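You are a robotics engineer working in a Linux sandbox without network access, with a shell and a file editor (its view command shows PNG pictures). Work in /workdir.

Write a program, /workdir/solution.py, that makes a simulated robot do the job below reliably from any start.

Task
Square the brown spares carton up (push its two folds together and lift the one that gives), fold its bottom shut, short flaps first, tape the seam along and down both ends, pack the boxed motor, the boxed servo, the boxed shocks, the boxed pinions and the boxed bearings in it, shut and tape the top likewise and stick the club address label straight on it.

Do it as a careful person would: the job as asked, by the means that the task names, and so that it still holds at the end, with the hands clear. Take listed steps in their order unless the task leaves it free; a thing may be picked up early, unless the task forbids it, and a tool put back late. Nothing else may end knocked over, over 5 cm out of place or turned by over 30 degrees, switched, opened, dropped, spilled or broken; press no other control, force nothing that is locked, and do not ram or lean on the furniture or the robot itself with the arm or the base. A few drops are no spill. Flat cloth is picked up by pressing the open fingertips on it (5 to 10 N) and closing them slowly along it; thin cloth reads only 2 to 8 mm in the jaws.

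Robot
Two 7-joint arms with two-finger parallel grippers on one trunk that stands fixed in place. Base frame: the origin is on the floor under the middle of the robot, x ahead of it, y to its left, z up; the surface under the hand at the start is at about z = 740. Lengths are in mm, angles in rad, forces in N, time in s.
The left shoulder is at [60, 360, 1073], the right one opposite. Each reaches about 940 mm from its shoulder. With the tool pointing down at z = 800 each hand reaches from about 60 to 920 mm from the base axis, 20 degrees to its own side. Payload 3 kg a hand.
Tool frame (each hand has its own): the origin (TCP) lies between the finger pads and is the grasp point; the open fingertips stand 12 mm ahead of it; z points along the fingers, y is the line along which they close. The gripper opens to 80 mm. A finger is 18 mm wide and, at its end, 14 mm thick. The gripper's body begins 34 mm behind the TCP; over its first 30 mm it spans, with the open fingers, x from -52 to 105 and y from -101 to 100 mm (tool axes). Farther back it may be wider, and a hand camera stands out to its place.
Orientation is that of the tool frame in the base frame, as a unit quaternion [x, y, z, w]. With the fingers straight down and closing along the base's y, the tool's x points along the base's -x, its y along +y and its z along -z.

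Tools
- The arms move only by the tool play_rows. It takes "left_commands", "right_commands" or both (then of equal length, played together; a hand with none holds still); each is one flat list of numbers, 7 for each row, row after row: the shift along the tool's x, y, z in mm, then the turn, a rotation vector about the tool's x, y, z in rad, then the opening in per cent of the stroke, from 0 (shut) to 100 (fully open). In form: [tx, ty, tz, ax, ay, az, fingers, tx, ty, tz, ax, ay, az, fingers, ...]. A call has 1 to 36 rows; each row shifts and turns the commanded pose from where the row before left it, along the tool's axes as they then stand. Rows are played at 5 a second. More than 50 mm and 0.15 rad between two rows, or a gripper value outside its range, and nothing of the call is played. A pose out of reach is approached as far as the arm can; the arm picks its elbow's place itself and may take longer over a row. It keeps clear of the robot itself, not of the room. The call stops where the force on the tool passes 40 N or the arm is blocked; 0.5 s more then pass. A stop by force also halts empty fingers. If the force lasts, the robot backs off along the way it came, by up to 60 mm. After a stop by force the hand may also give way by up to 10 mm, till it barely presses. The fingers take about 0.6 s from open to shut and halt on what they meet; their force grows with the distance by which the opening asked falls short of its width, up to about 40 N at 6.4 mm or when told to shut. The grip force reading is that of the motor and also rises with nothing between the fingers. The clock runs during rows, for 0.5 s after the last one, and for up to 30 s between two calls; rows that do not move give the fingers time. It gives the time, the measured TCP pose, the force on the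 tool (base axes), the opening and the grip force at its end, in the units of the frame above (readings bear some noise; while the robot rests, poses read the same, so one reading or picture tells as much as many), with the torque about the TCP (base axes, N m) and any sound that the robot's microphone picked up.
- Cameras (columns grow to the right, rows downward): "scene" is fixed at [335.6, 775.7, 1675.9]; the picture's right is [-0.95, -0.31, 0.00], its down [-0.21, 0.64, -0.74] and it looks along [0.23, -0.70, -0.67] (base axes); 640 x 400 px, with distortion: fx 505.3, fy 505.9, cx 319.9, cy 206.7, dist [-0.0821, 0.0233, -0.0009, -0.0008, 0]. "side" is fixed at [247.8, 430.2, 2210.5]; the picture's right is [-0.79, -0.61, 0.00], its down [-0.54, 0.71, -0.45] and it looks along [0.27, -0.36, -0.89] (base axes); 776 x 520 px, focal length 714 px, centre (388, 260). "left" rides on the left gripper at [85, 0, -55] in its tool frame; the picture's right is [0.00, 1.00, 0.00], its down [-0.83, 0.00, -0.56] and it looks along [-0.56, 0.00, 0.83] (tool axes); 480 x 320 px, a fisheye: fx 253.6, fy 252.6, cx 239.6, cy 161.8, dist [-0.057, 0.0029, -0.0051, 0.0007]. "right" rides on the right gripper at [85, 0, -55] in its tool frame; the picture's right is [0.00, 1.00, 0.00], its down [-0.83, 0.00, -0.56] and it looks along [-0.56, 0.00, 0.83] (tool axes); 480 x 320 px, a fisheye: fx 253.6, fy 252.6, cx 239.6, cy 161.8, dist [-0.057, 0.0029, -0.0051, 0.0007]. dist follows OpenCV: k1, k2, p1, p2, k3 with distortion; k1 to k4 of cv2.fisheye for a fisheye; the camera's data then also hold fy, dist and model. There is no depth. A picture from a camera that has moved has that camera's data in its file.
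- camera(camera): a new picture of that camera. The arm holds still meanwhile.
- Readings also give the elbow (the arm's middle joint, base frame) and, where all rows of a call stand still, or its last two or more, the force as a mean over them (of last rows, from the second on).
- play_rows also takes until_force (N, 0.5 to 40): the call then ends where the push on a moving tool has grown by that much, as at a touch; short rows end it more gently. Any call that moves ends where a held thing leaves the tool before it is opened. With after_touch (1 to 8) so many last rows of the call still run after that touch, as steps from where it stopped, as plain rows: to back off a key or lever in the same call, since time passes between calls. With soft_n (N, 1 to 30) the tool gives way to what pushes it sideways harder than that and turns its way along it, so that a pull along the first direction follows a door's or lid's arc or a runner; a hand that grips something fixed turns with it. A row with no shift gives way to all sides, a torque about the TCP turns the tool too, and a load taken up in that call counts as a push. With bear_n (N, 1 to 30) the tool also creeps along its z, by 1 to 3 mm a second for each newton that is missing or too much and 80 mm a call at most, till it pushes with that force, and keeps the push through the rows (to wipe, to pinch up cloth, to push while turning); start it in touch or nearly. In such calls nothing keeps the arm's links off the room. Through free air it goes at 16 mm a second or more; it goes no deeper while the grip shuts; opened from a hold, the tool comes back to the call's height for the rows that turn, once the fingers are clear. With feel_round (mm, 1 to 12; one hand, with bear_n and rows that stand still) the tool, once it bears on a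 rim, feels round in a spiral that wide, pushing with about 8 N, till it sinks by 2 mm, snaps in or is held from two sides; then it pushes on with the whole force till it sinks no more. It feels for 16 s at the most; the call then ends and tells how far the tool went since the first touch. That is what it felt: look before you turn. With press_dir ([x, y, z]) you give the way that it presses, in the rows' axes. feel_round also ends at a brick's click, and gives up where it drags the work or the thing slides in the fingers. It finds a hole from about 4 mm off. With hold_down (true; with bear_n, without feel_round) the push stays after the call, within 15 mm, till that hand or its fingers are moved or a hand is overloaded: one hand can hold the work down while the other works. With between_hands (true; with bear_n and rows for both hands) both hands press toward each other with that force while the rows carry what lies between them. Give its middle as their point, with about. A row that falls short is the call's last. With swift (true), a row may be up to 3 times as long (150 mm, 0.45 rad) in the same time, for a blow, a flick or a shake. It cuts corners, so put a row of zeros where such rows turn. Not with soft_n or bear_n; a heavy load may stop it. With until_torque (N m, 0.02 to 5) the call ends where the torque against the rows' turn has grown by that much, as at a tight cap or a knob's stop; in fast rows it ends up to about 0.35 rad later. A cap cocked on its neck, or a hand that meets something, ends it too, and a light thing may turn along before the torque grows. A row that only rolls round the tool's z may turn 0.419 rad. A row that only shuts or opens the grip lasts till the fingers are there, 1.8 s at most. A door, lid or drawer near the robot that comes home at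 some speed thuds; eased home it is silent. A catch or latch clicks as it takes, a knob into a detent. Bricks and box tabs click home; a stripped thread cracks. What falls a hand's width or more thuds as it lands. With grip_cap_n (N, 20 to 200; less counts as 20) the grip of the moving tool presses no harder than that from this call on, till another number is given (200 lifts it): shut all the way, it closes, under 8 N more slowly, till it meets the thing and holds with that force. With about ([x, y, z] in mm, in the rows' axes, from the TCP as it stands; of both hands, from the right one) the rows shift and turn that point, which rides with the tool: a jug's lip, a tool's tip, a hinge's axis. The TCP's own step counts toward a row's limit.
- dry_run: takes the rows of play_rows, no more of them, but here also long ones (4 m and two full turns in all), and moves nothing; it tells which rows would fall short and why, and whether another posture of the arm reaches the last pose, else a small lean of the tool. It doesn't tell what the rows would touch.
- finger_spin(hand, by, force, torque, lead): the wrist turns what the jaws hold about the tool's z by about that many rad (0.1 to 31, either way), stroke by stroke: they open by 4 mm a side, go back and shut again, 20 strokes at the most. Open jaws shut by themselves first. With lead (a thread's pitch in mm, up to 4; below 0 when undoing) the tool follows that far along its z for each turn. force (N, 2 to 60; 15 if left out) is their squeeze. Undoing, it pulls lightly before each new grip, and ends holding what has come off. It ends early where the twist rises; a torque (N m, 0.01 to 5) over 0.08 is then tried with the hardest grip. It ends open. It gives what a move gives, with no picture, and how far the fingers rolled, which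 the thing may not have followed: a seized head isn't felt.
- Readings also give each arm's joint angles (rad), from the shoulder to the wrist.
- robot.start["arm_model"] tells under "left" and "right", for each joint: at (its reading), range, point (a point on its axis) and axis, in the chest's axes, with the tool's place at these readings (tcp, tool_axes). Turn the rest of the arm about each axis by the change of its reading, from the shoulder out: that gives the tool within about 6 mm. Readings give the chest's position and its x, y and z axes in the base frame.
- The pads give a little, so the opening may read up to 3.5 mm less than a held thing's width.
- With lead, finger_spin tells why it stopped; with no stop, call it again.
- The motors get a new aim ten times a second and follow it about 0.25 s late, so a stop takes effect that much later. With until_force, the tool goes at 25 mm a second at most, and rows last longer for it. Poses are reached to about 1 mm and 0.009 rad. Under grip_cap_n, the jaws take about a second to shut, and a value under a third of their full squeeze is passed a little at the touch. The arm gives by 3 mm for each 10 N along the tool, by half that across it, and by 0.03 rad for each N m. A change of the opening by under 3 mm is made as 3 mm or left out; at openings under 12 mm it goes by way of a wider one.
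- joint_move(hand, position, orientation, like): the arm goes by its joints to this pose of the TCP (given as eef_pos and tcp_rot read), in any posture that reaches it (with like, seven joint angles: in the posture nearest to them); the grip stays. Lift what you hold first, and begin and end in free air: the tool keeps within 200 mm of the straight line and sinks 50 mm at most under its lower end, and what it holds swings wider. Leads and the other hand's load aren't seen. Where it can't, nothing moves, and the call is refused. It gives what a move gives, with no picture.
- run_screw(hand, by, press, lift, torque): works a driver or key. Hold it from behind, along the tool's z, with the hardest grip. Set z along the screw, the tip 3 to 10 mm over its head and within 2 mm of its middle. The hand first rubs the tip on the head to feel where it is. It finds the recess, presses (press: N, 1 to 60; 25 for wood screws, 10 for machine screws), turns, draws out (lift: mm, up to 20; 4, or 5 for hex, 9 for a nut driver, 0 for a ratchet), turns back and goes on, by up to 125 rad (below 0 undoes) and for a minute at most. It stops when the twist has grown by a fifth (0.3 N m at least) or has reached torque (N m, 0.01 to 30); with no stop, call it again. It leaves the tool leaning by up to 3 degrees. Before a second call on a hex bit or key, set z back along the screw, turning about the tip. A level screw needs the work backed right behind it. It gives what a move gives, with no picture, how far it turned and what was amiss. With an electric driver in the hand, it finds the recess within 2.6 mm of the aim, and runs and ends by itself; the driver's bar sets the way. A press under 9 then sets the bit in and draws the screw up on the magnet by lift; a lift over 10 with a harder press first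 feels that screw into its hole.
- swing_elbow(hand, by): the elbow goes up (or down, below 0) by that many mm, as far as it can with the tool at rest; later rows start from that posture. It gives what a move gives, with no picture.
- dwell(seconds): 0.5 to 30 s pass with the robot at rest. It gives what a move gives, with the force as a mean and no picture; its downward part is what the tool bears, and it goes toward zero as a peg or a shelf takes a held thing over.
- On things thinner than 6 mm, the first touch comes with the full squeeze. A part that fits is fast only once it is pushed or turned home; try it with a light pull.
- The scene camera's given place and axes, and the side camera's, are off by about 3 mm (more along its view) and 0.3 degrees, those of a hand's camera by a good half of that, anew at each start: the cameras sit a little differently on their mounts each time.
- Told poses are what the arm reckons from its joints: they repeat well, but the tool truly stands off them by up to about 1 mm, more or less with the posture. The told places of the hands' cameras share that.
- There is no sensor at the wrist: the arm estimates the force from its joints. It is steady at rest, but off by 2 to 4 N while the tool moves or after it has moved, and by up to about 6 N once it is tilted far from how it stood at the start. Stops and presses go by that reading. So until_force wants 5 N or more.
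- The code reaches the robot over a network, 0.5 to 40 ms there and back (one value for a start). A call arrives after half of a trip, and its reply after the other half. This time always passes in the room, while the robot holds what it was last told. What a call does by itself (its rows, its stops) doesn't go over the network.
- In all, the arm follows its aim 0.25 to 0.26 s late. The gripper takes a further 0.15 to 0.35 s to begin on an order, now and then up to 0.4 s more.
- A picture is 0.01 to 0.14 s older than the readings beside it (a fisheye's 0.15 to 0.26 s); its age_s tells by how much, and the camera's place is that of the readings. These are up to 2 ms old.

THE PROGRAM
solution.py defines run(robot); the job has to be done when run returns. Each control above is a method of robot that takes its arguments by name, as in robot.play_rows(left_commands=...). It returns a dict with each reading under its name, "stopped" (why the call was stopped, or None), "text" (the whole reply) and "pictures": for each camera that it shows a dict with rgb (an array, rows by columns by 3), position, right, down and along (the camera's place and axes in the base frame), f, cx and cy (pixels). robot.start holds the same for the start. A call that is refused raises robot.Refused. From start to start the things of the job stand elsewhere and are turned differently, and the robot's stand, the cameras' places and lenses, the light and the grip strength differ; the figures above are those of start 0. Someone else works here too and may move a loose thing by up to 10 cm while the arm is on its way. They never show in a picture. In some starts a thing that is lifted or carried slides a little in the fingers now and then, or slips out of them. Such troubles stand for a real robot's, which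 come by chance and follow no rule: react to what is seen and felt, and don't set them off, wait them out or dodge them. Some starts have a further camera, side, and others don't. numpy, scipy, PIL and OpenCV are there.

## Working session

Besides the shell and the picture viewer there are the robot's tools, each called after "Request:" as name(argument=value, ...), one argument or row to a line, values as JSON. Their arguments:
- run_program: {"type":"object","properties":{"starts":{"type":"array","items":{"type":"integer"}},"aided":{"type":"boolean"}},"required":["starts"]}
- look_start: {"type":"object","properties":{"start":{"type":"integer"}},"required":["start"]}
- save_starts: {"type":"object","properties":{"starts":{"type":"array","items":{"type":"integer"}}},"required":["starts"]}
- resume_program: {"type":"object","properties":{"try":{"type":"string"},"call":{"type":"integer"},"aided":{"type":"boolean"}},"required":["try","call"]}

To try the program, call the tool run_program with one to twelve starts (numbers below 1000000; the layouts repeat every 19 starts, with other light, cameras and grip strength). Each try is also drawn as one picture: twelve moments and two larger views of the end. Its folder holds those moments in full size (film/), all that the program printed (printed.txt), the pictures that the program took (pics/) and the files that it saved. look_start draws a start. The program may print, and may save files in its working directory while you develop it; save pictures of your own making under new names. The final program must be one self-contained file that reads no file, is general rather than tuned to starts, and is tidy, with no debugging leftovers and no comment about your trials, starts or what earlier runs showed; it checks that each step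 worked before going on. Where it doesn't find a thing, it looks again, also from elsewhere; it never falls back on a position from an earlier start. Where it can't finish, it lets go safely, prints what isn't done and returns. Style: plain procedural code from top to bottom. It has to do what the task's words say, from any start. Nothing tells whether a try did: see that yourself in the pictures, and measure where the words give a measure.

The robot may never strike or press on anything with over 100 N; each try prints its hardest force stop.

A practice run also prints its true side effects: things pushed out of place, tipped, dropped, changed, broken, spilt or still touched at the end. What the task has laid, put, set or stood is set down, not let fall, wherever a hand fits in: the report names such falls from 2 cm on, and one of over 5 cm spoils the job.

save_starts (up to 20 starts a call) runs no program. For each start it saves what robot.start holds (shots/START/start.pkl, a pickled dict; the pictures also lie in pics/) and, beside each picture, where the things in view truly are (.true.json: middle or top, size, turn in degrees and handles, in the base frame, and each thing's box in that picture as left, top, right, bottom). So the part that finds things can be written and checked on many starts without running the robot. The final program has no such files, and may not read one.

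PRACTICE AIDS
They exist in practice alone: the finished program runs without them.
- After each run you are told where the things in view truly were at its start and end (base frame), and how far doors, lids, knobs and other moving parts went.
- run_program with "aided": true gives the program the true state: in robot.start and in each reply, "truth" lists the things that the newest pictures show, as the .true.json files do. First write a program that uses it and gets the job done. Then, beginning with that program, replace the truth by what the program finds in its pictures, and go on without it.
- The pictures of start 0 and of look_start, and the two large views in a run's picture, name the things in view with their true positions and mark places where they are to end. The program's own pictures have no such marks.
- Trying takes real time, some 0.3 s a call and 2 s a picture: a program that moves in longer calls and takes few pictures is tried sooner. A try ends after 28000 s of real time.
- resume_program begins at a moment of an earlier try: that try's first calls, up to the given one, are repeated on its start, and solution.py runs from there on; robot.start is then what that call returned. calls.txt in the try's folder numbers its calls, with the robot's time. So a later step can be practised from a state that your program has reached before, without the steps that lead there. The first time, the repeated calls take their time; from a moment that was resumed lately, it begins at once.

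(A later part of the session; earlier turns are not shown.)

```bash
cd /workdir && cat plan.py && cat h18.py && diff old/v107/plan.py plan.py; ls old/v107
```

```text
# Looking round, and recovering

def resting(hand):
    return np.array([480, S['work'][1] + SIDE[hand] * 290, 1080])


def rest():
    """Both hands up, open and back on their own sides, with the elbows in an easy posture."""
    lift_hands()
    S['grip'].update(left=80, right=80)
    poses = [(resting(hand), tool(-Z, heading(SIDE[hand] * 135))) for hand in HANDS]
    with suppress(Short):
        travel(*poses)
    for hand, (p, R) in zip(HANDS, poses):
        if abs(S['read'][hand + '_joint angles'][2]) > 0.7 or norm(aim(hand)[0] - p) > 10:
            posture(hand, (p, R), [0, -0.2, 0, 2.3, 0, 0.9, -0.8])


def draw_back():
    """Get the hands clear after a miss, and set down what they still hold."""
    with suppress(Missed):
        retrace()
    if not holding():
        S['held'] = None
        jaws(*[S['grip'][hand] or 50 for hand in HANDS])
    with suppress(Short):
        move(*[shifted(hand, 10 * Z - 20 * aim(hand)[1][:, 2]) for hand in HANDS], speed=60)
    lift_hands()
    if holding():
        S['held'][3]()
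    rest()


def attempt(act, *arguments):
    """Tell whether something went through without a miss."""
    with suppress(Missed):
        act(*arguments)
        return True
    for _ in range(4):
        with suppress(Missed):
            draw_back()
            return False
    raise Failed('the hands do not get clear')


def photos_from(left=None, right=None):
    """Pictures from these poses of the hands, or from as near to them as the arms get."""
    if not attempt(travel, left, right):
        with suppress(Short):
            travel(left, right)
    return photos(*[hand for hand, target in zip(HANDS, (left, right)) if target])


def survey(shift=0):
    """Four pictures that cover the table; or four more, from a shifted place."""
    lift_hands(1080)
    S['grip'].update(left=80, right=80)
    S['survey'] = S['survey'] if shift else []
    for shots in ((((600, 230, 1280), (600, 80, TABLE), Y), ((600, -400, 1280), (600, -290, TABLE), -Y)),
                  (((480, 330, 1280), (540, 330, TABLE), -X), ((640, -170, 1230), (640, -70, TABLE), -Y))):
        S['survey'] += photos_from(*[camera_pose(np.add(eye, shift * (X + 0.6 * Z)), target, top) for eye, target, top in shots])
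    return S['survey']


def shows_table(points):
    """Behind which of these points some picture, old or new, shows bare table."""
    return np.max([sample(view, 'table', points) for view in S['views'] + S['survey']], axis=0) > 0.5


def find_on_table(name, find, least, *arguments):
    """Find a thing in the pictures of the table, taking new ones from elsewhere where it does not show well."""
    for shift in (-70, -140, None):
        centre, yaw, score, *side = find(S['survey'], *arguments)
        if score > (least if shift else 0.7 * least):
            return centre, yaw, *side
        if shift:
            survey(shift)
    raise Failed('the %s is not to be seen' % name)


def find_flat(views):
    return fit_carton(views, states(FLAT), (600, -150), 200, np.arange(-180, 180, 3.0))[:3]


def find_carton(candidates, near=None, yaw=None):
    """Look at the carton with both hands' cameras, and keep its pose and which of these states it is in."""
    near, yaw = S['carton'] if near is None else (near, yaw)
    lift_hands()
    S['grip'].update(left=80, right=80)
    for higher, turn in ((0, 12), (50, 45), (-30, 90), (20, 90)):
        eye = np.array([min(near[0], 600), np.clip(near[1], -170, -40), max(1130, near[2] + 330) + higher])
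        S['close'] = photos_from(*[camera_pose(eye + SIDE[hand] * 215 * Y, near - SIDE[hand] * 80 * Y, SIDE[hand] * Y) for hand in HANDS])
        top, turned, score, state = fit_carton(S['close'], candidates, near, 110, yaw + np.arange(-turn, turn + 1, 3.0))
        if score > 8:
            sure = norm((top - near)[:2]) < 45 and abs(turned - yaw) < turn
            near, yaw = top, turned
            if sure:
                S['carton'], S['state'] = (top, turned), state
                rest()
                return top, turned
    raise Failed('the carton does not look as it should')


# Carrying the boxes. To be packed, a box is taken across its length and near its top, as the hand does not fit into the carton.

TO_PACK = (0, 180), 4
TO_PARK = (0, 90, 180, 270), 10, 1.5
TO_ROBOT = [80 * heading(way) for way in range(120, 241, 20)]


def inside(points, centre, yaw, half):
    """Which points lie over a turned rectangle."""
    return (abs(((points - centre) @ rot(Z, yaw))[..., :2]) < half).all(-1)


def clashes(p, R, opening, name, spare=0):
    """How many points of the hand would be in something: a thing of the job, or where no picture shows bare table behind."""
    points = [block((-12, 0, 12), [s * (opening / 2 + d) for s in (-1, 1) for d in (4, 17)], (13, -10)),
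              block((-27 - spare, 0, 27 + spare), np.linspace(-106 - spare, 106 + spare, 11), (-30, -70)),
              block((-55 - spare, 66, 88, 110 + spare), (-23 - spare, 0, 23 + spare), (-44,))]
    points = p + np.vstack(points) @ R.T
    solids = S['solids'] + [(top, yaw, box_size(other, top)[:2] / 2 + 2) for other, (top, yaw) in S['boxes'].items() if other != name]
    with_wrist = np.vstack([points, p - 200 * R[:, 2] + block((-150, -75, 0), (-50, 0, 50), (-55,))])
    known = sum((inside(with_wrist, top, yaw, half) & (with_wrist[:, 2] < top[2])).sum() for top, yaw, half in solids)
    return 5 * known + (~shows_table(points[None])).sum()


def strain(hand, p, R):
    """How far a pose lies outside what the arm does with ease, or under the other arm; 3 and more is out of reach."""
    wrist, raised = [(p - back * R[:, 2] - [60, SIDE[hand] * 360, 0])[:2] for back in (200, 400)]
    camera = np.degrees(np.arctan2(R[1, 0], R[0, 0]) - np.arctan2(wrist[1], wrist[0]))
    crossing = min(SIDE[hand] * (S['work'][1] - p[1]), 720 - p[0])
    failed = sum(other == hand and (np.array(gap(tried, (p, R))) < (12, 0.3)).all() for other, tried in S['tried'])
    stretch = max(0, (340 - norm(wrist)) / 40, (max(norm(wrist), norm(raised)) - 770) / 8, (crossing - 20) / 20)
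    return stretch + 3 * (abs(wrap(camera + SIDE[hand] * 45)) < 35) + 2 * failed


def grips(name, top, yaw, turns, deep, right_cost=0, spare=0):
    """Ways to take a box, so deep under its top, the freest first: cost, hand, pose and opening."""
    across, along, height = box_size(name, top)
    found, p = [(99, None, None, None)], top - min(deep, height - 18) * Z
    for hand in HANDS:
        for turn in turns:
            opening = min(80, (across if turn % 180 else along) + 18)
            for tilt in (0, 14, -14, 28):
                R = tool(-Z * cos(tilt) + heading(yaw + turn) * sin(tilt), heading(yaw + turn))
                if strain(hand, p, R) < 3:
                    liking = abs(tilt) / 20 + np.hypot(p[0] - 60, p[1] - SIDE[hand] * 360) / 2000 + right_cost * (hand == 'right')
                    found.append((clashes(p, R, opening, name, spare) + strain(hand, p, R) + liking, hand, (p, R), opening))
    return sorted(found, key=lambda grip: grip[0])


def drags(name, top, shifts=TO_ROBOT):
    """Ways to slide a thing under two shut fingers, the freest first: cost, hand, pose and shift."""
    found = []
    for shift in shifts:
        lane = top + np.linspace(0.7, 1.4, 5)[:, None] * shift + np.linspace(-0.4, 0.4, 5)[:, None, None] * np.cross(Z, shift)
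        blocked = (~bare(name, lane * [1, 1, 0] + TABLE * Z)).sum()
        for hand in HANDS:
            for lean in (14, 26, 36):
                for camera in range(0, 360, 15):
                    R = tool(-Z * cos(lean) - unit(shift) * sin(lean), heading(camera))
                    p, _ = at(top, R, [-9 * np.tanh(9 * R[2, 0]), -14 * np.tanh(9 * R[2, 1]), 12])
                    if strain(hand, p, R) < 3:
                        cost = sum(clashes(p + share * shift + 2 * Z, R, 0, name) for share in (0, 0.5, 1))
                        found.append((cost + blocked + strain(hand, p, R) + lean / 30, hand, (p, R), shift))
    if not found:
        raise Failed('the %s is out of reach' % name)
    return sorted(found, key=lambda way: way[0])


def easiest(*arguments):
    """The cost of the best way to take a box."""
    return grips(*arguments)[0][0]


def look_at_box(name, *wishes):
    """Find a box anew from close by, with the hand that is likely to take it. Returns the hand that stands over it."""
    top, yaw = S['boxes'][name]
    way = grips(name, top, yaw, *wishes)[0]
    _, hand, (p, R), _ = way if way[1] else drags(name, top)[0]
    S['tried'].append((hand, (p, R)))
    S['grip'][hand] = 80
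    travel(**{hand: (p - 235 * R[:, 2], R)})
    go(hand, (p - 170 * R[:, 2], R))
    S['tried'].pop()
    S['views'] += photos(hand)
    seen, turned, score = find_box(S['views'][-1:], name, top)
    if score < 0.6:
        rest()
        survey()
        seen, turned = find_on_table('boxed ' + name, find_box, 0.55, name)
    S['boxes'][name] = seen, turned
    if norm(seen - top) > 15:
        raise Missed('the box has moved')
    return hand if score >= 0.6 else None


def hover(looked, hand, p, R, opening):
    """Bring a hand over a pose at a box, after the one that has looked at it."""
    if hand != looked:
        rest()
    S['tried'].append((hand, (p, R)))
    S['grip'][hand] = opening
    if gap(aim(hand), (p - 170 * R[:, 2], R))[1] > 0.1 or hand != looked:
        travel(**{hand: (p - 235 * R[:, 2], R)})
    go(hand, [(p - 170 * R[:, 2], R), (p - 60 * R[:, 2], R)], speed=150)


def slide(looked, hand, grip, shift):
    p, R = grip
    hover(looked, hand, p, R, 1)
    drag(hand, p, R, shift, 2.5)
    rest()


def pick(name, looked, *wishes):
    """Lift a box. Returns the hand, its axes in those of the box, and the height of its grasp."""
    top, yaw = S['boxes'][name]
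    _, hand, (p, R), opening = grips(name, top, yaw, *wishes)[0]
    hover(looked, hand, p, R, opening)
    reach_down(hand, p, R)
    grasp(hand, *box_size(name, top)[:2] + [-6, 6], lambda: put(hand, p, R))
    S['tried'].pop()
    go(hand, shifted(hand, 20 * Z), speed=50)
    go(hand, (np.array([*p[:2], 985]), R), speed=150)
    return hand, rot(Z, -yaw) @ R, p[2]


def put(hand, p, R):
    """Lower the held box to this pose and let go."""
    travel(**{hand: (np.array([*p[:2], 985]), R)}, speed=170)
    go(hand, (p + 25 * Z, R), speed=120)
    if not holding():
        raise Missed('the box has slipped out')
    go(hand, (p, R), speed=25, until_force=8)
    let_go(hand, min(80, max(20, width(hand)) + 9))
    go(hand, (np.array([*p[:2], 985]), R), speed=150)


def in_the_way(points, margin):
    return np.any([inside(points, centre, yaw, np.add(half, margin)) for centre, yaw, half in S['zones']], axis=0)


def open_carton(centre, yaw):
    """The room that the carton takes with its flaps spread."""
    return [(centre * [1, 1, 0] + z * Z, yaw, half) for z, half in ((900, (165, 80)), (875, (110, 148)))]


def bare(name, grid):
    """Where on a grid the table is free for this box."""
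    free = shows_table(grid)
    for other, (centre, yaw) in S['boxes'].items():
        spot = inside(grid, centre, yaw, box_size(other, centre)[:2] / 2 + 8 * (other == name))
        free = free | spot if other == name else free & ~spot
    return free


def vacant(name, grid):
    """How much of a grid has been seen free, and lies clear of the other things of the job."""
    return np.mean(bare(name, grid) & ~np.any([inside(grid, *solid) for solid in S['solids']], axis=0))


def parking(name, hand, held, height):
    """The nearest bare spot out of the way where the box can be set down and later taken up again, and its yaw there."""
    top = S['boxes'][name][0]
    grid = plane(np.array([550, S['work'][1] + 100, TABLE]), 550, 10.0)
    room = 10 * cv2.distanceTransform(np.uint8(bare(name, grid)), cv2.DIST_L2, 5)
    spots = grid[(room > 55) & ~in_the_way(grid, 45) & (SIDE[hand] * (grid[..., 1] - S['work'][1]) > -100)] * [1, 1, 0] + top * Z
    ways = []
    for spot in spots[np.argsort(norm(spots - top, axis=1))][::3]:
        for yaw in range(0, 360, 45):
            p, R = np.array([*spot[:2], height]), rot(Z, yaw) @ held
            cost = strain(hand, p, R) + clashes(p, R, 80, name) + clashes(p, R, 80, name, 14)
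            if strain(hand, p, R) < 1 and (not ways or cost < ways[0][0]):
                ways = sorted(ways + [(cost + easiest(name, spot, yaw, *TO_PACK, 0, 12), spot, yaw)], key=lambda way: way[0])
        if ways and ways[0][0] < 0.65:
            break
    if not ways:
        raise Failed('there is no room to set the boxed %s aside' % name)
    return ways[0][1:]


def park(name):
    """Set a box aside, or first draw it out of a place that is too tight for a grip."""
    S['solids'] = S['fixtures']
    looked = look_at_box(name, *TO_PARK)
    top, yaw = S['boxes'][name]
    if easiest(name, top, yaw, *TO_PARK) > 4:
        cost, hand, grip, shift = drags(name, top)[0]
        if cost < easiest(name, top, yaw, *TO_PARK):
            slide(looked, hand, grip, shift)
            S['boxes'][name] = top + shift, yaw
            return
    hand, held, height = pick(name, looked, *TO_PARK)
    S['solids'] = S['fixtures'] + open_carton(S['work'], 0)
    spot, yaw = parking(name, hand, held, height)
    put(hand, np.array([*spot[:2], height]), rot(Z, yaw) @ held)
    S['boxes'][name] = spot, yaw
    S['parked'].append(name)
    if hand == 'right':
        rest()


def pack_box(name, across, level, deep):
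    """Put a box in the carton, or first set it where the hand has room to take it as it has to."""
    top, yaw = S['carton']
    S['solids'] = S['fixtures']
    looked = look_at_box(name, TO_PACK[0], deep)
    if easiest(name, *S['boxes'][name], TO_PACK[0], deep) > 2 + 5 * max(0, S['parked'].count(name) - 1):
        rest()
        park(name)
        raise Missed('the box had to be moved first')
    hand, held, height = pick(name, looked, TO_PACK[0], deep)
    R = tool(-Z, heading(yaw + SIDE[hand] * 90)) @ tool(-Z, held[:, 0]).T @ held
    p = top + across * heading(yaw + 90)
    p[2] = max(809 + 22 * R[2, 0], level + height - TABLE + 2)
    put(hand, p, R)


# The steps of the job

def lay_out():
    """Find everything, and choose the work place: to the left of the tape gun and in good reach of both hands."""
    survey()
    S['boxes'] = {name: find_on_table('boxed ' + name, find_box, 0.55, name) for name in BOXES}
    gun, turn, _ = find_on_table('tape gun', find_gun, 0.5)
    S['home'] = gun
    S['label'] = label, along = find_on_table('label', find_label, 0.5)
    S['carton'] = centre, yaw = find_on_table('carton', find_flat, 5)
    S['views'], S['survey'] = S['survey'], []
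    S['goal'] = goal = np.array([min(540, gun[0] - 125), gun[1] + 255, FLAT])
    S['work'] = work = np.array([558, np.clip(goal[1] + 70, -170, -70), 0])
    S['fixtures'] = [(label + 26 * heading(along) + 4 * Z, along, (64, 63)), (label + 4 * Z, along, (61, 42)), (gun + 26 * Z, turn, (158, 68))]
    S['zones'] = [(centre + (goal - centre) * share, yaw, (172, 123)) for share in np.linspace(0, 1, 6)]
    S['zones'] += [(goal, yaw + wrap(-90 - yaw) * share, (172, 123)) for share in np.linspace(0, 1, 10)]
    S['zones'] += [(goal + 70 * Y, 0, (115, 240)), (goal + 70 * Y, 0, (30, 290)), (work, 0, (110, 230)), (gun - 40 * X, turn, (160, 60))]
    rest()


def make_room():
    """Set aside the boxes that lie where the carton or the hands will be, or that could not be taken from beside the open carton."""
    for _ in range(20):
        S['solids'] = S['fixtures'] + open_carton(S['work'], 0)
        names = [name for name, (top, yaw) in S['boxes'].items()
                 if in_the_way(top, 36) or (name not in S['parked'] and easiest(name, top, yaw, *TO_PACK) > 0.65)]
        if not names:
            return
        S['solids'] = S['fixtures']
        attempt(park, min(names, key=lambda name: easiest(name, *S['boxes'][name], *TO_PARK)))
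    raise Failed('the boxes could not be cleared from the work place')


def lay_across():
    """Slide the flat carton until its folds lie to the left and to the right of the work place."""
    goal = S['goal']
    for _ in range(7):
        centre, yaw = find_carton(states(FLAT))
        turn = np.clip(wrap(-90 - yaw), -60, 60)
        if abs(turn) < 4 and norm(goal - centre) < 12:
            return
        if attempt(slide_flat, centre, turn, goal):
            S['carton'] = goal, yaw + turn
    raise Failed('the flat carton does not slide into place')


def square():
    """The fold only gives if the fingertips meet it at its crease, so each new attempt sets them a little higher or lower."""
    for higher in (0, 1, -1, 0.5, -0.5, 1.5):
        lay_across()
        centre, yaw = S['carton']
        if attempt(square_up, centre, heading(yaw), higher):
            S['carton'] = centre - 70 * heading(yaw) + (TUBE - FLAT) * Z, yaw
        find_carton(states(FLAT) + states(TUBE))
        if S['state'][0] == TUBE:
            return
    raise Failed('the carton does not stay square')


def stand_up():
    """Stand the tube on its top flaps, with the seam pointing ahead."""
    work = S['work']
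    for _ in range(7):
        top, yaw = S['carton']
        if S['state'][0] == TUBE:
            if attempt(roll_over, top - 74 * Z, -heading(yaw), 104, work + 861.5 * Z, (-30, 60), (25, 0), (30, 60, 50, 15)):
                S['carton'] = work + ON_FLAPS * Z, -90
        elif abs(yaw) < 6 and norm((top - work)[:2]) < 35:
            return
        elif attempt(turn_carton, top, -heading(yaw), work + ON_FLAPS * Z):
            S['carton'] = work + ON_FLAPS * Z, 0
        find_carton(states(TUBE) + states(ON_FLAPS, skews=(-6, 0, 6)))
    raise Failed('the carton does not stand bottom up')


def open_wide():
    """Bend the flaps out of the hands' way: the long ones, and for packing the short ones too."""
    for _ in range(6):
        (top, yaw), (rim, long, short, skew) = S['carton'], S['state']
        if long > (-60 if rim == UPRIGHT else -25):
            attempt(spread, top, heading(yaw + 90), 72, 80, *((125, 8) if rim == UPRIGHT else (95, 0.5)))
        elif rim == UPRIGHT and short > -30:
            attempt(spread_short, top, heading(yaw))
        else:
            return
        find_carton(states(rim, (-74, -46, -15), {-45, short}, (skew,)))
    raise Failed('the flaps do not stay open')


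def fold():
    """Fold the short flaps, and once they stay down, the long ones."""
    tucked = False
    for _ in range(7):
        (top, yaw), (rim, long, short, skew) = S['carton'], S['state']
        if tucked and long > 20:
            return
        if tucked and short == TUCKED:
            attempt(fold_long, top, heading(yaw + 90), rim == UPRIGHT)
            find_carton(states(rim, (-74, -46, -15, 15, 46), (TUCKED,)))
        else:
            tucked = attempt(fold_short, top, heading(yaw))
            find_carton(states(rim, (long,), (-45, 0, 45, TUCKED), {skew, 0}))
    raise Failed('the flaps do not stay folded')


def overlook_gun(centre, R):
    """Count the gun as bare table in the pictures, since the hand passes over it."""
    for view in S['views'] + S['survey']:
        for part in (block((-158, -20), (-32, -4), (-15, 15)), block((-24, 100), (-50, 66), (-29, 29)), block((90, 160), (-68, -10), (-29, 29))):
            cv2.fillConvexPoly(view['table'], cv2.convexHull(np.int32(project(view, centre + part @ R.T))), 1)


def slide_gun(centre, R, *shifts):
    """Slide the gun by the top of its roll; if it stands on edge, that tips it on its side."""
    slide('right', *drags('gun', centre + R @ [38, 8.5, 0] + (54 - 25 * abs(R[2, 2])) * Z, shifts)[0][1:])


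def fetch_gun(close_view):
    """Bring the gun back from where it has got to, or first tip it on its side or slide it to where its handle can be pinched."""
    survey().append(close_view)
    centre, yaw, lie = find_on_table('tape gun', find_gun, 0.4)
    G = rot(Z, yaw) @ lie
    rest()
    if lie is ON_EDGE:
        return slide_gun(centre, G, 90 * G[:, 2], -90 * G[:, 2])
    overlook_gun(centre, G)
    outline, ways = centre + block(range(-150, 151, 30), (-35, 35), (-29,)) @ rot(Z, yaw).T, []
    slides = sum(norm(tried[0] - centre) < 80 for _, tried in S['tried'])
    for shift in [0 * X] + [reach * heading(way) for reach in (50, 110) for way in range(0, 360, 20)]:
        swept = outline + np.array([shift / 2, shift])[:, None]
        blocked = (~bare('gun', swept) | inside(swept, *S['carton'], (104, 74))).sum() + 4 + 2 * slides if shift.any() else 0
        for facing in (-1, 1):
            p, R = centre + shift + G @ [-135, -18, 0], tool(-Z, facing * G[2, 2] * heading(yaw))
            ways.append((clashes(p, R, 44, 'gun') + 5 * strain('right', p, R) + blocked + norm(p - S['home']) / 40, shift, p, R, facing))
    _, shift, p, R, facing = min(ways, key=lambda way: way[0])
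    if shift.any():
        return slide_gun(centre, G, shift)
    hover('right', 'right', p, R, 44)
    reach_down('right', p, R)
    bring_home = lambda: hang_gun(S['home'] + [-10, 36, 0], facing)
    grasp('right', 17, 30, bring_home)
    bring_home()


def gun_at_hand():
    """Tell whether the gun lies at its place, hub up and with room for the hand beside it. Else do something about that."""
    top, yaw = S['carton']
    S['solids'] = S['fixtures'][:2] + [(top + 55 * Z, yaw, (110, 80))]
    view, = photos_from(right=(S['home'] + [-75, 0, 240], DOWN))
    centre, turn, score, lie = find_gun([view])
    if score < 0.45 or lie is not HUB_UP or abs(turn) > 25 or norm(centre - S['home']) > 52:
        attempt(fetch_gun, view)
    elif (centre - S['home'])[1] < 30 and share(view, 'vivid', centre + rot(Z, turn) @ [-28, -112, 53], turn, 84, 44) > 0.03:
        overlook_gun(centre, rot(Z, turn))
        attempt(slide_gun, centre, rot(Z, turn), (S['home'] + 40 - centre) * Y)
    else:
        S['gun'] = centre, turn
        return True
    return False


def use_gun():
    top, yaw = S['carton']
    hold_shut(top, heading(yaw))
    take_gun(*S['gun'])
    tape(top, heading(yaw))


def check_gun():
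    """Make sure that the gun is back at its place. The job can go on even if it is not."""
    with suppress(Failed):
        for _ in range(12):
            if gun_at_hand():
                return rest()
            find_carton([S['state']])
    print('The tape gun is not back at its place.')
    rest()


def seal():
    for _ in range(30):
        (top, yaw), taped = S['carton'], False
        if abs(yaw) > 6 or norm((top - S['work'])[:2]) > 35:
            if attempt(roll_over, top - 34 * Z, heading(yaw + 90), 74, S['work'] + (top - 34) * Z, (0, 0), (25, 25), (0, 0, 0, 0)):
                S['carton'] = S['work'] + top * Z, 0
        elif gun_at_hand() and attempt(use_gun):
            taped = True
            attempt(put_gun, *S['gun'])
        top, yaw = find_carton(states(S['state'][0], (TAPED, 46), (TUCKED,)))
        if taped and max(share(view, 'tape', top + 3 * Z, yaw, 190, 30) for view in S['close']) > 0.8:
            return check_gun()
    raise Failed('the tape does not hold')


def turn_over():
    work = S['work']
    for _ in range(3):
        top, yaw = S['carton']
        if attempt(roll_over, top - 67 * Z, heading(yaw + 90), 74, work + 809.5 * Z, (-180, 0), (-18, 0, 25), (35, 85, 85, 25)):
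            S['carton'] = work + UPRIGHT * Z, 0
        find_carton(states(ON_FLAPS, (TAPED,), (TUCKED,)) + states(UPRIGHT))
        if S['state'][0] == UPRIGHT:
            return
    raise Failed('the carton does not stand top up')


def shows_in_carton(name):
    return max(share(view, BOXES[name][0], *S['carton'], 190, 130) for view in S['close'])


def pack():
    """Two piles in the middle of the carton, clear of where the short flaps swing in. A box that slips into it stays there."""
    S['fixtures'] = S['fixtures'] + open_carton(*S['carton'])
    piles = {-38: TABLE + 4, 16: TABLE + 4}
    for name, deep in zip(BOXES, (2, -1, 4, 4, 4)):
        before, across = shows_in_carton(name), min(piles, key=piles.get)
        for _ in range(14):
            placed = attempt(pack_box, name, across, piles[across], deep)
            find_carton(states(UPRIGHT, (-72,), (-42,)))
            if shows_in_carton(name) - before > (0.005 if placed else 0.02):
                piles[across] += S['boxes'].pop(name)[0][2] - TABLE + 1
                break
        else:
            raise Failed('the boxed %s is not packed' % name)


def fetch_label():
    middle, yaw = S['label']
    seen, turned, score = find_label(photos_from(by_label(middle, heading(yaw), -60, 130)), middle, 100)
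    if score < 0.45:
        rest()
        survey()
        seen, turned = find_on_table('label', find_label, 0.5)
        rest()
    S['label'] = seen, turned
    peel_label(seen, heading(turned))
    if share(photos('left')[0], 'paper', seen, turned, 90, 56) > 0.6:
        raise Missed('the label is still on its feeder')


def label():
    if not any(attempt(fetch_label) for _ in range(3)):
        raise Failed('the label does not come off its feeder')
    stick_label(*S['carton'])
    top, yaw = find_carton(states(UPRIGHT, (TAPED,), (TUCKED,)))
    if max(share(view, 'paper', top + LABEL_ASIDE * heading(yaw + 90), yaw, 100, 64) for view in S['close']) < 0.7:
        raise Failed('the label is not to be seen on the carton')


STEPS = [('find the things', lay_out), ('make room', make_room), ('square the carton up', square), ('stand it bottom up', stand_up),
         ('open the bottom flaps', open_wide), ('fold the bottom', fold), ('tape the bottom', seal), ('turn the carton over', turn_over),
         ('open the top flaps', open_wide), ('pack the boxes', pack), ('fold the top', fold), ('tape the top', seal), ('stick the label on', label)]


def run(robot):
    begin(robot)
    S.update(work=np.array([558, -100, 0]), parked=[], tried=[], views=[], gains={})
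    for k, (_, step) in enumerate(STEPS):
        try:
            step()
        except Exception as trouble:
            print('Stopped: %s. Not done: %s.' % (trouble, ', '.join(name for name, _ in STEPS[k:])))
            with suppress(Failed, robot.Refused):
                attempt(draw_back)
            return
import g1,time
from g1 import *
cv2.setNumThreads(1)
seen={}
for run in sorted(glob.glob('runs/09*_start*')+glob.glob('runs/111_*'),reverse=True):
    if glob.glob(run+'/state1.pkl'): seen.setdefault(int(run.split('start')[1])%19,run[5:])
for lay,run in sorted(seen.items())[int(sys.argv[1])::2]:
    D=load(run,1); S['tried']=[]; out=[]; t0=time.time()
    wheel=D['T'].get('rear left buggy wheel',{}).get('centre')
    for _ in range(8):
        S['solids'] = S['fixtures'] + open_carton(S['work'], 0)
        names = [name for name, (top, yaw) in S['boxes'].items() if in_the_way(top, 36) or (name not in S['parked'] and easiest(name, top, yaw, *TO_PACK) > 0.65)]
        if not names: break
        S['solids'] = S['fixtures']
        name=min(names, key=lambda name: easiest(name, *S['boxes'][name], *TO_PARK))
        top,yaw=S['boxes'][name]
        if easiest(name,top,yaw,*TO_PARK)>4: top=top+drags(name,top)[0][3]; S['boxes'][name]=top,yaw
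        _,hand,(p,R),_=grips(name,top,yaw,*TO_PARK)[0]
        S['solids'] = S['fixtures'] + open_carton(S['work'], 0)
        held=rot(Z,-yaw)@R
        spot,y2=parking(name,hand,held,p[2]); S['boxes'][name]=spot,y2; S['parked'].append(name)
        c=clashes(np.array([*spot[:2],p[2]]),rot(Z,y2)@held,80,name,14)
        out.append('%s%s(%d,%d)c%d'%(name[:2],'R'*(hand=='right'),spot[0],spot[1],c))
    S['solids'] = S['fixtures'] + open_carton(S['work'], 0)
    print(lay,run,' '.join(out),'| pack',[round(float(easiest(n,*S['boxes'][n],*TO_PACK,0,10)),1) for n in BOXES],'wheel',wheel and wheel[:2],'%.0fs'%(time.time()-t0),flush=True)
140c140
< def grips(name, top, yaw, turns, deep, right_cost=0):
---
> def grips(name, top, yaw, turns, deep, right_cost=0, spare=0):
151c151
<                     found.append((clashes(p, R, opening, name) + strain(hand, p, R) + liking, hand, (p, R), opening))
---
>                     found.append((clashes(p, R, opening, name, spare) + strain(hand, p, R) + liking, hand, (p, R), opening))
256c256
<         spot = inside(grid, centre, yaw, box_size(other, centre)[:2] / 2 + 8)
---
>         spot = inside(grid, centre, yaw, box_size(other, centre)[:2] / 2 + 8 * (other == name))
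271c271
<     spots = grid[(room > 48) & ~in_the_way(grid, 45) & (SIDE[hand] * (grid[..., 1] - S['work'][1]) > -100)] * [1, 1, 0] + top * Z
---
>     spots = grid[(room > 55) & ~in_the_way(grid, 45) & (SIDE[hand] * (grid[..., 1] - S['work'][1]) > -100)] * [1, 1, 0] + top * Z
278c278
<                 ways = sorted(ways + [(cost + easiest(name, spot, yaw, *TO_PACK), spot, yaw)], key=lambda way: way[0])
---
>                 ways = sorted(ways + [(cost + easiest(name, spot, yaw, *TO_PACK, 0, 12), spot, yaw)], key=lambda way: way[0])
base.py
plan.py
see.py
solution.py
steps.py
```

```bash
cd /workdir && cat steps.py
```

```text
# Working the carton

def pusher(hinge, out, lean, reach, up):
    """Fingertips `reach` outside a hinge and `up` above it, the hand leaning outward."""
    R = tool(-Z * cos(lean) - out * sin(lean), out)
    return at(hinge + reach * out + up * Z, R, [0, 0, 12])


def on_flap(hinge, out, lean, angle, radius, face=1):
    """Fingertips on a flap that is folded inward by `angle`; face 1 is its outside, -1 its inside."""
    if face > 0 and angle + lean < 0:
        # The flap leans out farther than the fingers do, so its edge rests against their sides.
        past = FLAP - radius
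        return pusher(hinge, out, lean, -FLAP * sin(angle) - past * sin(lean) + 11 * cos(lean),
                      FLAP * cos(angle) - past * cos(lean) - 11 * sin(lean))
    off = face * (2 + 9 * abs(cos(angle + lean)))
    return pusher(hinge, out, lean, -radius * sin(angle) + off * cos(angle), radius * cos(angle) + off * sin(angle))


def both(make, outs, rows, **options):
    return move(*[[make(out, *row) for row in rows] for out in outs], **options)


def around(top, left, right):
    """Both hands high on their own sides of the carton, at these headings from it."""
    travel(pusher(top, heading(left), 12, 230, 190), pusher(top, heading(right), 12, 230, 190))


def by_the_ends(top, swing):
    """Both hands high beside the carton's ends. With its elbow swung out, the right arm passes the left hand."""
    around(top, 135, -45)
    posture('right', aim('right'), [0.2 - swing / 2, 0.55, swing - 0.1, 1.3, 0.2 - swing / 2, 1.5, -2.2])


def pinch(across):
    return (force('left') - force('right')) @ across


def squeeze(left, right, across, speed):
    """Close both hands on the carton along a line, and make sure that they feel it between them."""
    free = pinch(across)
    move(left, right, speed=speed)
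    if pinch(across) - free < 8:
        raise Missed('the carton is not between the hands')


def reach_down(hand, p, R):
    if go(hand, (p, R), speed=25, until_force=12):
        raise Missed('something is under the fingers')


def drag(hand, p, R, shift, press):
    """Set shut fingers on a thing, press and slide it along the table."""
    reach_down(hand, p + 28 * Z, R)
    if not go(hand, (p - 10 * Z, R), speed=8, until_force=6):
        raise Missed('the fingers have not met what they are to slide')
    go(hand, [shifted(hand, -press * Z), shifted(hand, shift - press * Z)], speed=40)
    go(hand, shifted(hand, 20 * Z), speed=50)


def slide_flat(centre, turn, goal):
    """Press on the flat carton with both hands, slide it to the goal and turn it there."""
    poses = lambda shift, share, up: [pusher(centre + (goal - centre) * shift, heading(SIDE[hand] * 90 + turn * (share - 0.5)), 12, 75, up)
                                      for hand in HANDS]
    S['grip'].update(left=20, right=20)
    travel(*poses(0, 0, 200))
    move(*poses(0, 0, 20), speed=150)
    move(*poses(0, 0, -3), speed=30)
    move(*zip(*[poses(1, share, -3) for share in np.linspace(0, 1, 9)]), speed=70, spin=0.4)
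    move(*poses(1, 1, 15), speed=40)


def square_up(centre, u, higher):
    """Push the folds together and lift the one toward u, which gives; bend the tube past square, since it springs back."""
    base = (centre - 70 * u) * [1, 1, 0] + TABLE * Z
    corner = [-9, 0, 12]

    def stay(t):
        lean = np.interp(t, [40, 75], [2, 24])
        inward = np.interp(t, [10, 16, 35, 70, 77, 90, 100], [9, 6, 1, -3, -3, -20, -45])
        return at(base + (inward - 100) * u + (1.5 + 16 * sin(lean)) * Z, tool(-Z * cos(lean) + u * sin(lean), -u), corner)

    def give(t, up=0):
        inward = np.interp(t, [10, 16, 35, 80], [9, 6, 2, 0])
        sink = np.interp(t, [0, 30, 70, 81, 98, 112, 130], [-0.5, 0, 3, 11, 11, 5, 3])
        fold = base + 100 * u + (4.5 + higher) * Z + (140 - sink) * (cos(t) * u + sin(t) * Z)
        return at(fold - inward * u + up * Z, tool(-Z * cos(10) - u * sin(10), u), corner)

    beside = lambda up: [(p + side * 19 * u + up * Z, R) for side, (p, R) in ((-1, stay(2)), (1, give(2)))]
    bend = lambda angles, speed: move([stay(t) for t in angles], [give(t) for t in angles], speed=speed)
    S['grip'].update(left=48, right=48)
    around(base + 100 * Z, 90, -90)
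    move(*beside(90))
    move(*beside(15), speed=100)
    move(*beside(0), speed=30)
    free = pinch(-u)
    squeeze(stay(2), give(2), -u, 15)
    bend(range(2, 37, 2), 20)
    if pinch(-u) - free > 26:
        bend(range(36, 1, -2), 30)
        move(*beside(0), speed=30)
        raise Missed('the carton has tilted instead of opening')
    bend(range(36, 101, 2), 45)
    move(left=[shifted('left', 60 * Z - 20 * u), shifted('left', 120 * Z - 120 * u)], speed=120)
    move(right=[give(t) for t in range(100, 133, 2)], speed=60)
    wait(20)
    move(right=[give(t) for t in range(132, 119, -2)], speed=60)
    move(right=[give(t, 0.3 * (120 - t)) for t in range(120, 89, -2)], speed=40)
    move(right=shifted('right', 40 * Z), speed=60)


def roll_over(middle, across, half, end, rolls, tilts, lifts):
    """Squeeze the carton between both hands, `across` leading to the left one. Lift it, roll it about that line and set it straight."""
    def poses(share, inward, up):
        line = unit(across + (Y - across) * share)
        x = rot(line, np.interp(share, [0, 1], rolls)) @ Z
        tilt = np.interp(share, np.linspace(0, 1, len(tilts)), tilts)
        centre = middle + (end - middle) * share + up * Z + 12 * sin(tilt) * x
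        reach = half - inward + 12 * cos(tilt) + 9 * abs(sin(tilt))
        return [(centre + SIDE[hand] * reach * line, tool(-SIDE[hand] * line * cos(tilt) - x * sin(tilt), x)) for hand in HANDS]

    S['grip'].update(left=50, right=50)
    travel(*poses(0, -55, 190))
    move(*poses(0, -31, 0), speed=130)
    squeeze(*poses(0, 5, 0), across, 30)
    move(*poses(0, 5, lifts[0]), speed=50)
    move(*zip(*[poses(share, 5, np.interp(share, [0, 0.3, 0.6, 1], lifts)) for share in np.linspace(0, 1, 19)]), speed=80, spin=0.5)
    move(*poses(1, 5, 0), speed=25)
    move(*poses(1, -20, 0), speed=50)
    move(*poses(1, -65, 90))


def turn_carton(top, a, end):
    """Pinch the far long flap and draw the standing carton round till its seam points ahead."""
    by = np.degrees(np.arctan2(a[1], -a[0]))

    def grip(share, up):
        along = rot(Z, by * share) @ a
        return top + (end - top) * share + 72 * np.cross(along, Z) + (54 + up) * Z, tool(-Z, along)

    S['grip'].update(left=40)
    travel(left=grip(0, 60))
    move(left=grip(0, 0), speed=100)
    jaws(left=0)
    if width('left') < 1:
        raise Missed('no flap is in the fingers')
    move(left=[grip(share, 1) for share in np.linspace(0, 1, 13)], speed=80, spin=0.5)
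    jaws(left=40)
    move(left=grip(1, 60))


def spread(rim, out, half, opening, most, seconds):
    """Bend two opposite flaps outward, the left hand's one toward `out`."""
    outs, inner = (out, -out), 28 if half < 80 else 16
    free = lambda o, reach, up: pusher(rim + half * o, o, inner if reach < 0 else 15, reach, up)
    flap = lambda o, angle: on_flap(rim + half * o, o, np.interp(angle, [-70, -15], [10, inner]), angle, 55, -1)
    S['grip'].update(left=opening, right=opening)
    travel(*[free(o, -25, 100) for o in outs])
    both(free, outs, [(-25, 50)], speed=80)
    both(flap, outs, [(t,) for t in range(-15, -most - 1, -10)], speed=60)
    wait(seconds)
    both(flap, outs, [(t,) for t in range(10 - most, -24, 10)], speed=80)
    both(free, outs, [(5, 110)], speed=120)


def spread_short(top, a):
    by_the_ends(top, 0.8)
    spread(top - 4 * Z, -a, 102, 60, 85, 8)
    lift_hands()
    by_the_ends(top, 0)


def fold_short(top, a):
    """Fold both short flaps well past level, since they spring back."""
    outs = (-a, a)
    free = lambda o, reach, up: pusher(top + 102 * o - 4 * Z, o, 3 if reach else 18, reach, up)
    flap = lambda o, angle: on_flap(top + 102 * o - 4 * Z, o, np.interp(angle, [-70, 0, 70, 100, 150], [3, 8, 22, 22, 17]), angle,
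                                    np.interp(angle, [0, 70, 130], [52, 42, 36]))
    S['grip'].update(left=60, right=60)
    by_the_ends(top, 0.8)
    travel(*[free(o, 86, 95) for o in outs])
    both(free, outs, [(86, 6)], speed=100)
    both(flap, outs, [(t,) for t in range(-70, 91, 10)], speed=60)
    both(flap, outs, [(t,) for t in range(90, 151, 10)], speed=40)
    wait(12)
    both(flap, outs, [(t,) for t in range(150, 49, -10)], speed=50)
    both(free, outs, [(0, 110)], speed=120)
    by_the_ends(top, 0)


def fold_long(top, b, loaded):
    """Flaps that are spread wide are scooped up from below; that would lift the empty carton, whose flaps get a level push."""
    outs, lean = (b, -b), 30 if loaded else 12
    free = lambda o, reach, up: pusher(top + 72 * o, o, lean, reach, up)
    flap = lambda o, angle: on_flap(top + 72 * o, o, np.interp(angle, [0, 60], [lean, 35]), angle, 43)
    S['grip'].update(left=80, right=80)
    travel(*[free(o, 100 if loaded else 78, 110) for o in outs])
    if loaded:
        both(free, outs, [(95, -25)], speed=100)
        both(flap, outs, [(t,) for t in range(-88, 0, 8)], speed=60)
    else:
        both(free, outs, [(78, 32)], speed=100)
        both(free, outs, [(30, 38)], speed=60)
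    both(flap, outs, [(t,) for t in range(0, 93, 4)], speed=50)
    wait(10)
    both(flap, outs, [(t,) for t in range(90, 19, -10)], speed=60)
    both(free, outs, [(20, 110)], speed=120)


# Taping. The gun's x runs from its handle to its nose, and its z is up as it lies on the table.

GUN_GRIP = np.array([-35.0, -18.0, 2.0]), tool([-sin(15), 0, -cos(15)], -X)
ROLLER = np.array([141.5, -51.0, 0.0])


def gun_pose(point, a, lean):
    """The hand's pose that has the roller's middle at a point and the handle leaning back against a."""
    gx, gy = a * sin(lean) - Z * cos(lean), a * cos(lean) + Z * sin(lean)
    G = np.column_stack([gx, gy, np.cross(gx, gy)])
    return point + G @ (GUN_GRIP[0] - S['slid'] * X - ROLLER), G @ GUN_GRIP[1]


def gun_raised(centre, yaw, share):
    """The hand's pose with the gun turned that share of the way to upright, its nose drawn back along the table."""
    nose, flat = np.array([141.5, -51.0, -27.0]), rot(Z, yaw)
    upright = gun_pose(Z, X, 0)[1] @ GUN_GRIP[1].T
    G = between((Z, flat), (Z, upright), share)[1]
    spot = np.array([*centre[:2], 767.0]) + flat @ (nose + 3 * X) + [-330 * share, 80 * share, 12 * np.hypot(*G[2, :2]) + min(30 * share, 1.5)]
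    return spot + G @ (GUN_GRIP[0] - S['slid'] * X - nose), G @ GUN_GRIP[1]


def gun_carried(centre):
    return gun_pose(np.array([centre[0] - 90, centre[1] + 70, 830]), X, 0)


def gun_has_slid():
    """Note and tell how far the gun has slid through the fingers, by how much of its handle the camera misses."""
    view, = photos('right')
    p, R = pose('right')
    handle = p + (block(range(-115, -60, 5), (-22, -14), (11,)) - GUN_GRIP[0]) @ GUN_GRIP[1] @ R.T
    missing = (sample(view, 'red', handle.reshape(-1, 2, 3)) < 0.5).all(1).sum()
    S['slid'] = 48 + 5 * missing if missing else 0
    return S['slid']


def take_gun(centre, yaw):
    """Grip the handle hard against the roll, and stand the gun on its nose so that its weight cannot twist it in the jaws."""
    S['slid'] = 0
    p, R = gun_raised(centre, yaw, 0)
    behind = p - 13 * heading(yaw)
    S['grip'].update(right=44)
    travel(right=(behind + 200 * Z, R))
    move(right=(behind + 45 * Z, R), speed=150)
    reach_down('right', behind, R)
    move(right=(p, R), speed=40)
    grasp('right', 17, 30, lambda: put_gun(centre, yaw))
    move(right=[gun_raised(centre, yaw, share) for share in np.linspace(0, 0.6, 13)], speed=100, spin=0.4)
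    move(right=gun_carried(centre), speed=150)


def put_gun(centre, yaw):
    """Take the gun back round the side of the carton and lay it down; farther left if the hand has slid to where it needs more room."""
    with suppress(Short):
        move(right=shifted('right', min(0, S['carton'][0][1] - 140 - aim('right')[0][1]) * Y), speed=150)
    for _ in range(2):
        gun_has_slid()
        travel(right=gun_carried(centre))
    centre = S['home'] + 38 * Y if S['slid'] else centre
    move(right=gun_raised(centre, yaw, 0.6), speed=120)
    move(right=[gun_raised(centre, yaw, share) for share in np.linspace(0.6, 0.1, 11)], speed=100, spin=0.4)
    move(right=gun_raised(centre, yaw, 0), speed=25, until_force=15)
    let_go('right', 44)
    move(right=shifted('right', -8 * heading(yaw)), speed=60)
    move(right=shifted('right', 200 * Z))


def hang_gun(centre, facing):
    """Lift the gun by its handle's end, so that it swings in the jaws and hangs. Tip its nose ahead and lay it down hub up."""
    (p, R), nose, upright = aim('right'), centre + [30, -18, -29], tool(-Z, facing * X)
    raised = lambda angle: (nose + rot(Y, angle) @ [-285, 0, 29], rot(Y, -np.interp(angle, [35, 80], [0, 52])) @ upright)
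    out = (p - [60, -360, 0]) * [1, 1, 0]
    high = p * [1, 1, 0] + 1140 * Z - out * max(0, 1 - 735 / norm(out))
    move(right=[(high, R), (high + (nose - high) * Y, R)], speed=110)
    travel(right=(nose + [-70, 0, 400], upright), speed=150)
    S['read'] = S['robot'].swing_elbow(hand='right', by=300)
    move(right=[(raised(80)[0] + 40 * Z, raised(80)[1]), raised(80)], speed=100, spin=0.5)
    move(right=[raised(angle) for angle in range(75, 34, -5)] + [(centre + [-135, -18, 0], upright)], speed=80, spin=0.5)
    let_go('right', 44)
    move(right=shifted('right', 200 * Z))


def rips(target):
    """Step the roller on, and tell whether a length of tape was heard to come off the roll."""
    S['heard'] = []
    move(right=target, speed=40)
    return 'rip' in S['heard']


def along_wall(wall, start, end, press):
    """Press the roller on an end wall until the tape takes, and roll on until two more lengths of it have come off."""
    press = next((press + 1.5 * k for k in range(9) if rips(wall(start + 3 * (-1) ** k, press + 1.5 * k))), None)
    if press is None:
        raise Missed('the tape does not take on an end wall')
    lengths = 0
    for depth in np.linspace(start, end, 12)[1:]:
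        lengths += rips(wall(depth, press + 1.2 + abs(depth - start) / 25))
        if lengths == 2:
            break
    if not lengths:
        raise Missed('the tape does not follow the roller')
    return depth, press


def hold_shut(top, a):
    """Press both long flaps down at the near end; the fingers close as they sink, so as not to jam on steep flaps."""
    across = lambda up: pusher(top - 78 * a, -a, 20, 0, up)
    S['grip'].update(left=80)
    travel(left=across(100))
    free = force('left')[2]
    for opening, up in ((80, 46), (64, 35), (52, 21), (52, -3)):
        S['grip'].update(left=opening)
        move(left=across(up), speed=50)
    if force('left')[2] - free < 5:
        raise Missed('the flaps are not under the hand')


def tape(top, a):
    """Roll the tape up the far wall, along the seam and down the near wall, while the left hand holds the flaps down."""
    b, face = np.cross(Z, a), top + 2 * Z
    roller = lambda along, up, lean: gun_pose(face + along * a + up * Z, a, lean)
    far = lambda depth, press: roller(116 - press, -depth, -42)
    near = lambda depth, press: roller(press - 116, -depth, 75)
    beside = lambda reach, up: pusher(top + 58 * b, b, 40, reach, up)
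    p, R = roller(136, -30, -30)
    travel(right=(p - 140 * b, R))
    if gun_has_slid():
        raise Missed('the tape gun has slid in the fingers')
    move(right=[(p, R), far(45, -9)], speed=110)
    _, press = along_wall(far, 44, 2, -1.5)
    move(right=far(6, press + 2.5), speed=20)
    S['heard'] = []
    move(right=[roller(104 + 14 * cos(t), 14 * sin(t), t * 0.52 - 42) for t in range(0, 91, 15)] + [roller(92, 16, 5)], speed=60)
    free, up = force('right')[2], 14.0
    for _ in range(8):
        move(right=roller(90, up, 5), speed=20)
        push = force('right')[2] - free
        up -= np.clip((9 - push) / 2.4, -3, 2.5)
        if push > 5:
            break
    move(right=roller(25, up, 5), speed=40)
    move(left=shifted('left', 25 * Z), speed=60)
    move(left=shifted('left', 50 * Z + 120 * b - 20 * a))
    S['grip'].update(left=60)
    travel(left=beside(30, 60))
    move(left=[beside(0, 25), beside(0, -1)], speed=40)
    move(right=roller(-98, up, 5), speed=40)
    if 'snap' in S['heard']:
        raise Missed('the tape has torn')
    radius = up + 3.5
    move(right=[roller(-104 - radius * sin(t), radius * cos(t), 5 + t * 0.77) for t in range(0, 91, 15)], speed=80)
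    depth, press = along_wall(near, 7, 51, 17 - radius)
    move(right=near(depth, press - 7), speed=40)
    move(right=[roller(press - 122, -60, 50), roller(press - 119, -60, 45)], speed=60)
    move(right=[roller(press - 119, -60, 35), roller(press - 119, -39, 38)], speed=25)
    move(right=[roller(-145, -40, 38), roller(-150, -20, 20)], speed=120)
    move(left=shifted('left', 25 * Z), speed=60)
    move(left=shifted('left', 60 * Z + 100 * b))


# Labelling. As on the carton's instruction sheet, the label lies lengthwise and to one side of the seam.

LABEL_ASIDE = 28


def by_label(middle, along, depth, up):
    """The fingertips so far in from the label's free end, the hand sloping down toward it."""
    return at(middle + (depth - 57) * along + up * Z, tool(along * cos(45) - Z * sin(45), np.cross(Z, along)), [0, 0, 12])


def peel_label(middle, along):
    """Pinch the end of the label that stands out over its feeder and peel it off."""
    tips = lambda depth, up: by_label(middle, along, depth, up)
    S['grip'].update(left=32)
    travel(left=tips(-40, 150))
    move(left=[tips(-25, -3), tips(21, -3)], speed=80)
    # The glue takes hold of the lower finger at the first touch, so the pinch goes on after a stop by force.
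    with suppress(Missed):
        move(left=tips(23, 12), speed=10)
    with suppress(Missed):
        jaws(left=0)
    move(left=[tips(23, 21), tips(18, 43), tips(12, 80)], speed=30)
    move(left=tips(-20, 180), speed=80)


def stick_label(top, yaw):
    """Set the label's far edge down, lower it flat, hold it with the other hand while letting go, and dab it down."""
    a, b = heading(yaw), heading(yaw + 90)
    spot = top + LABEL_ASIDE * b + 2.5 * Z
    R = tool(a * cos(45) - Z * sin(45), b)
    held = lambda angle, up: at(spot + 57 * a + 94 * (Z * sin(angle) - a * cos(angle)) + up * Z, R, [0, 0, 12])
    press = lambda along, up: pusher(spot + along * a, a, 28, 0, up + 4)
    S['grip'].update(right=40)
    travel(left=held(56, 60), speed=120)
    move(left=[held(angle, 0) for angle in np.linspace(56, 9, 13)], speed=30)
    travel(right=pusher(spot + 120 * a - 120 * b, heading(yaw - 45), 15, 0, 120))
    travel(right=press(44, 40))
    move(right=press(44, -3), speed=30)
    S['grip'].update(left=14)
    move(left=shifted('left', 5 * Z + 4 * a), speed=10)
    jaws(left=14)
    move(left=shifted('left', 5 * Z - 40 * a), speed=20)
    move(left=shifted('left', 60 * Z - 80 * a), speed=80)
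    for along in (22, 0, -22, -44):
        move(right=[shifted('right', 12 * Z), press(along, 9)], speed=80)
        move(right=press(along, -4), speed=30)
    move(right=press(-44, 60), speed=60)
```

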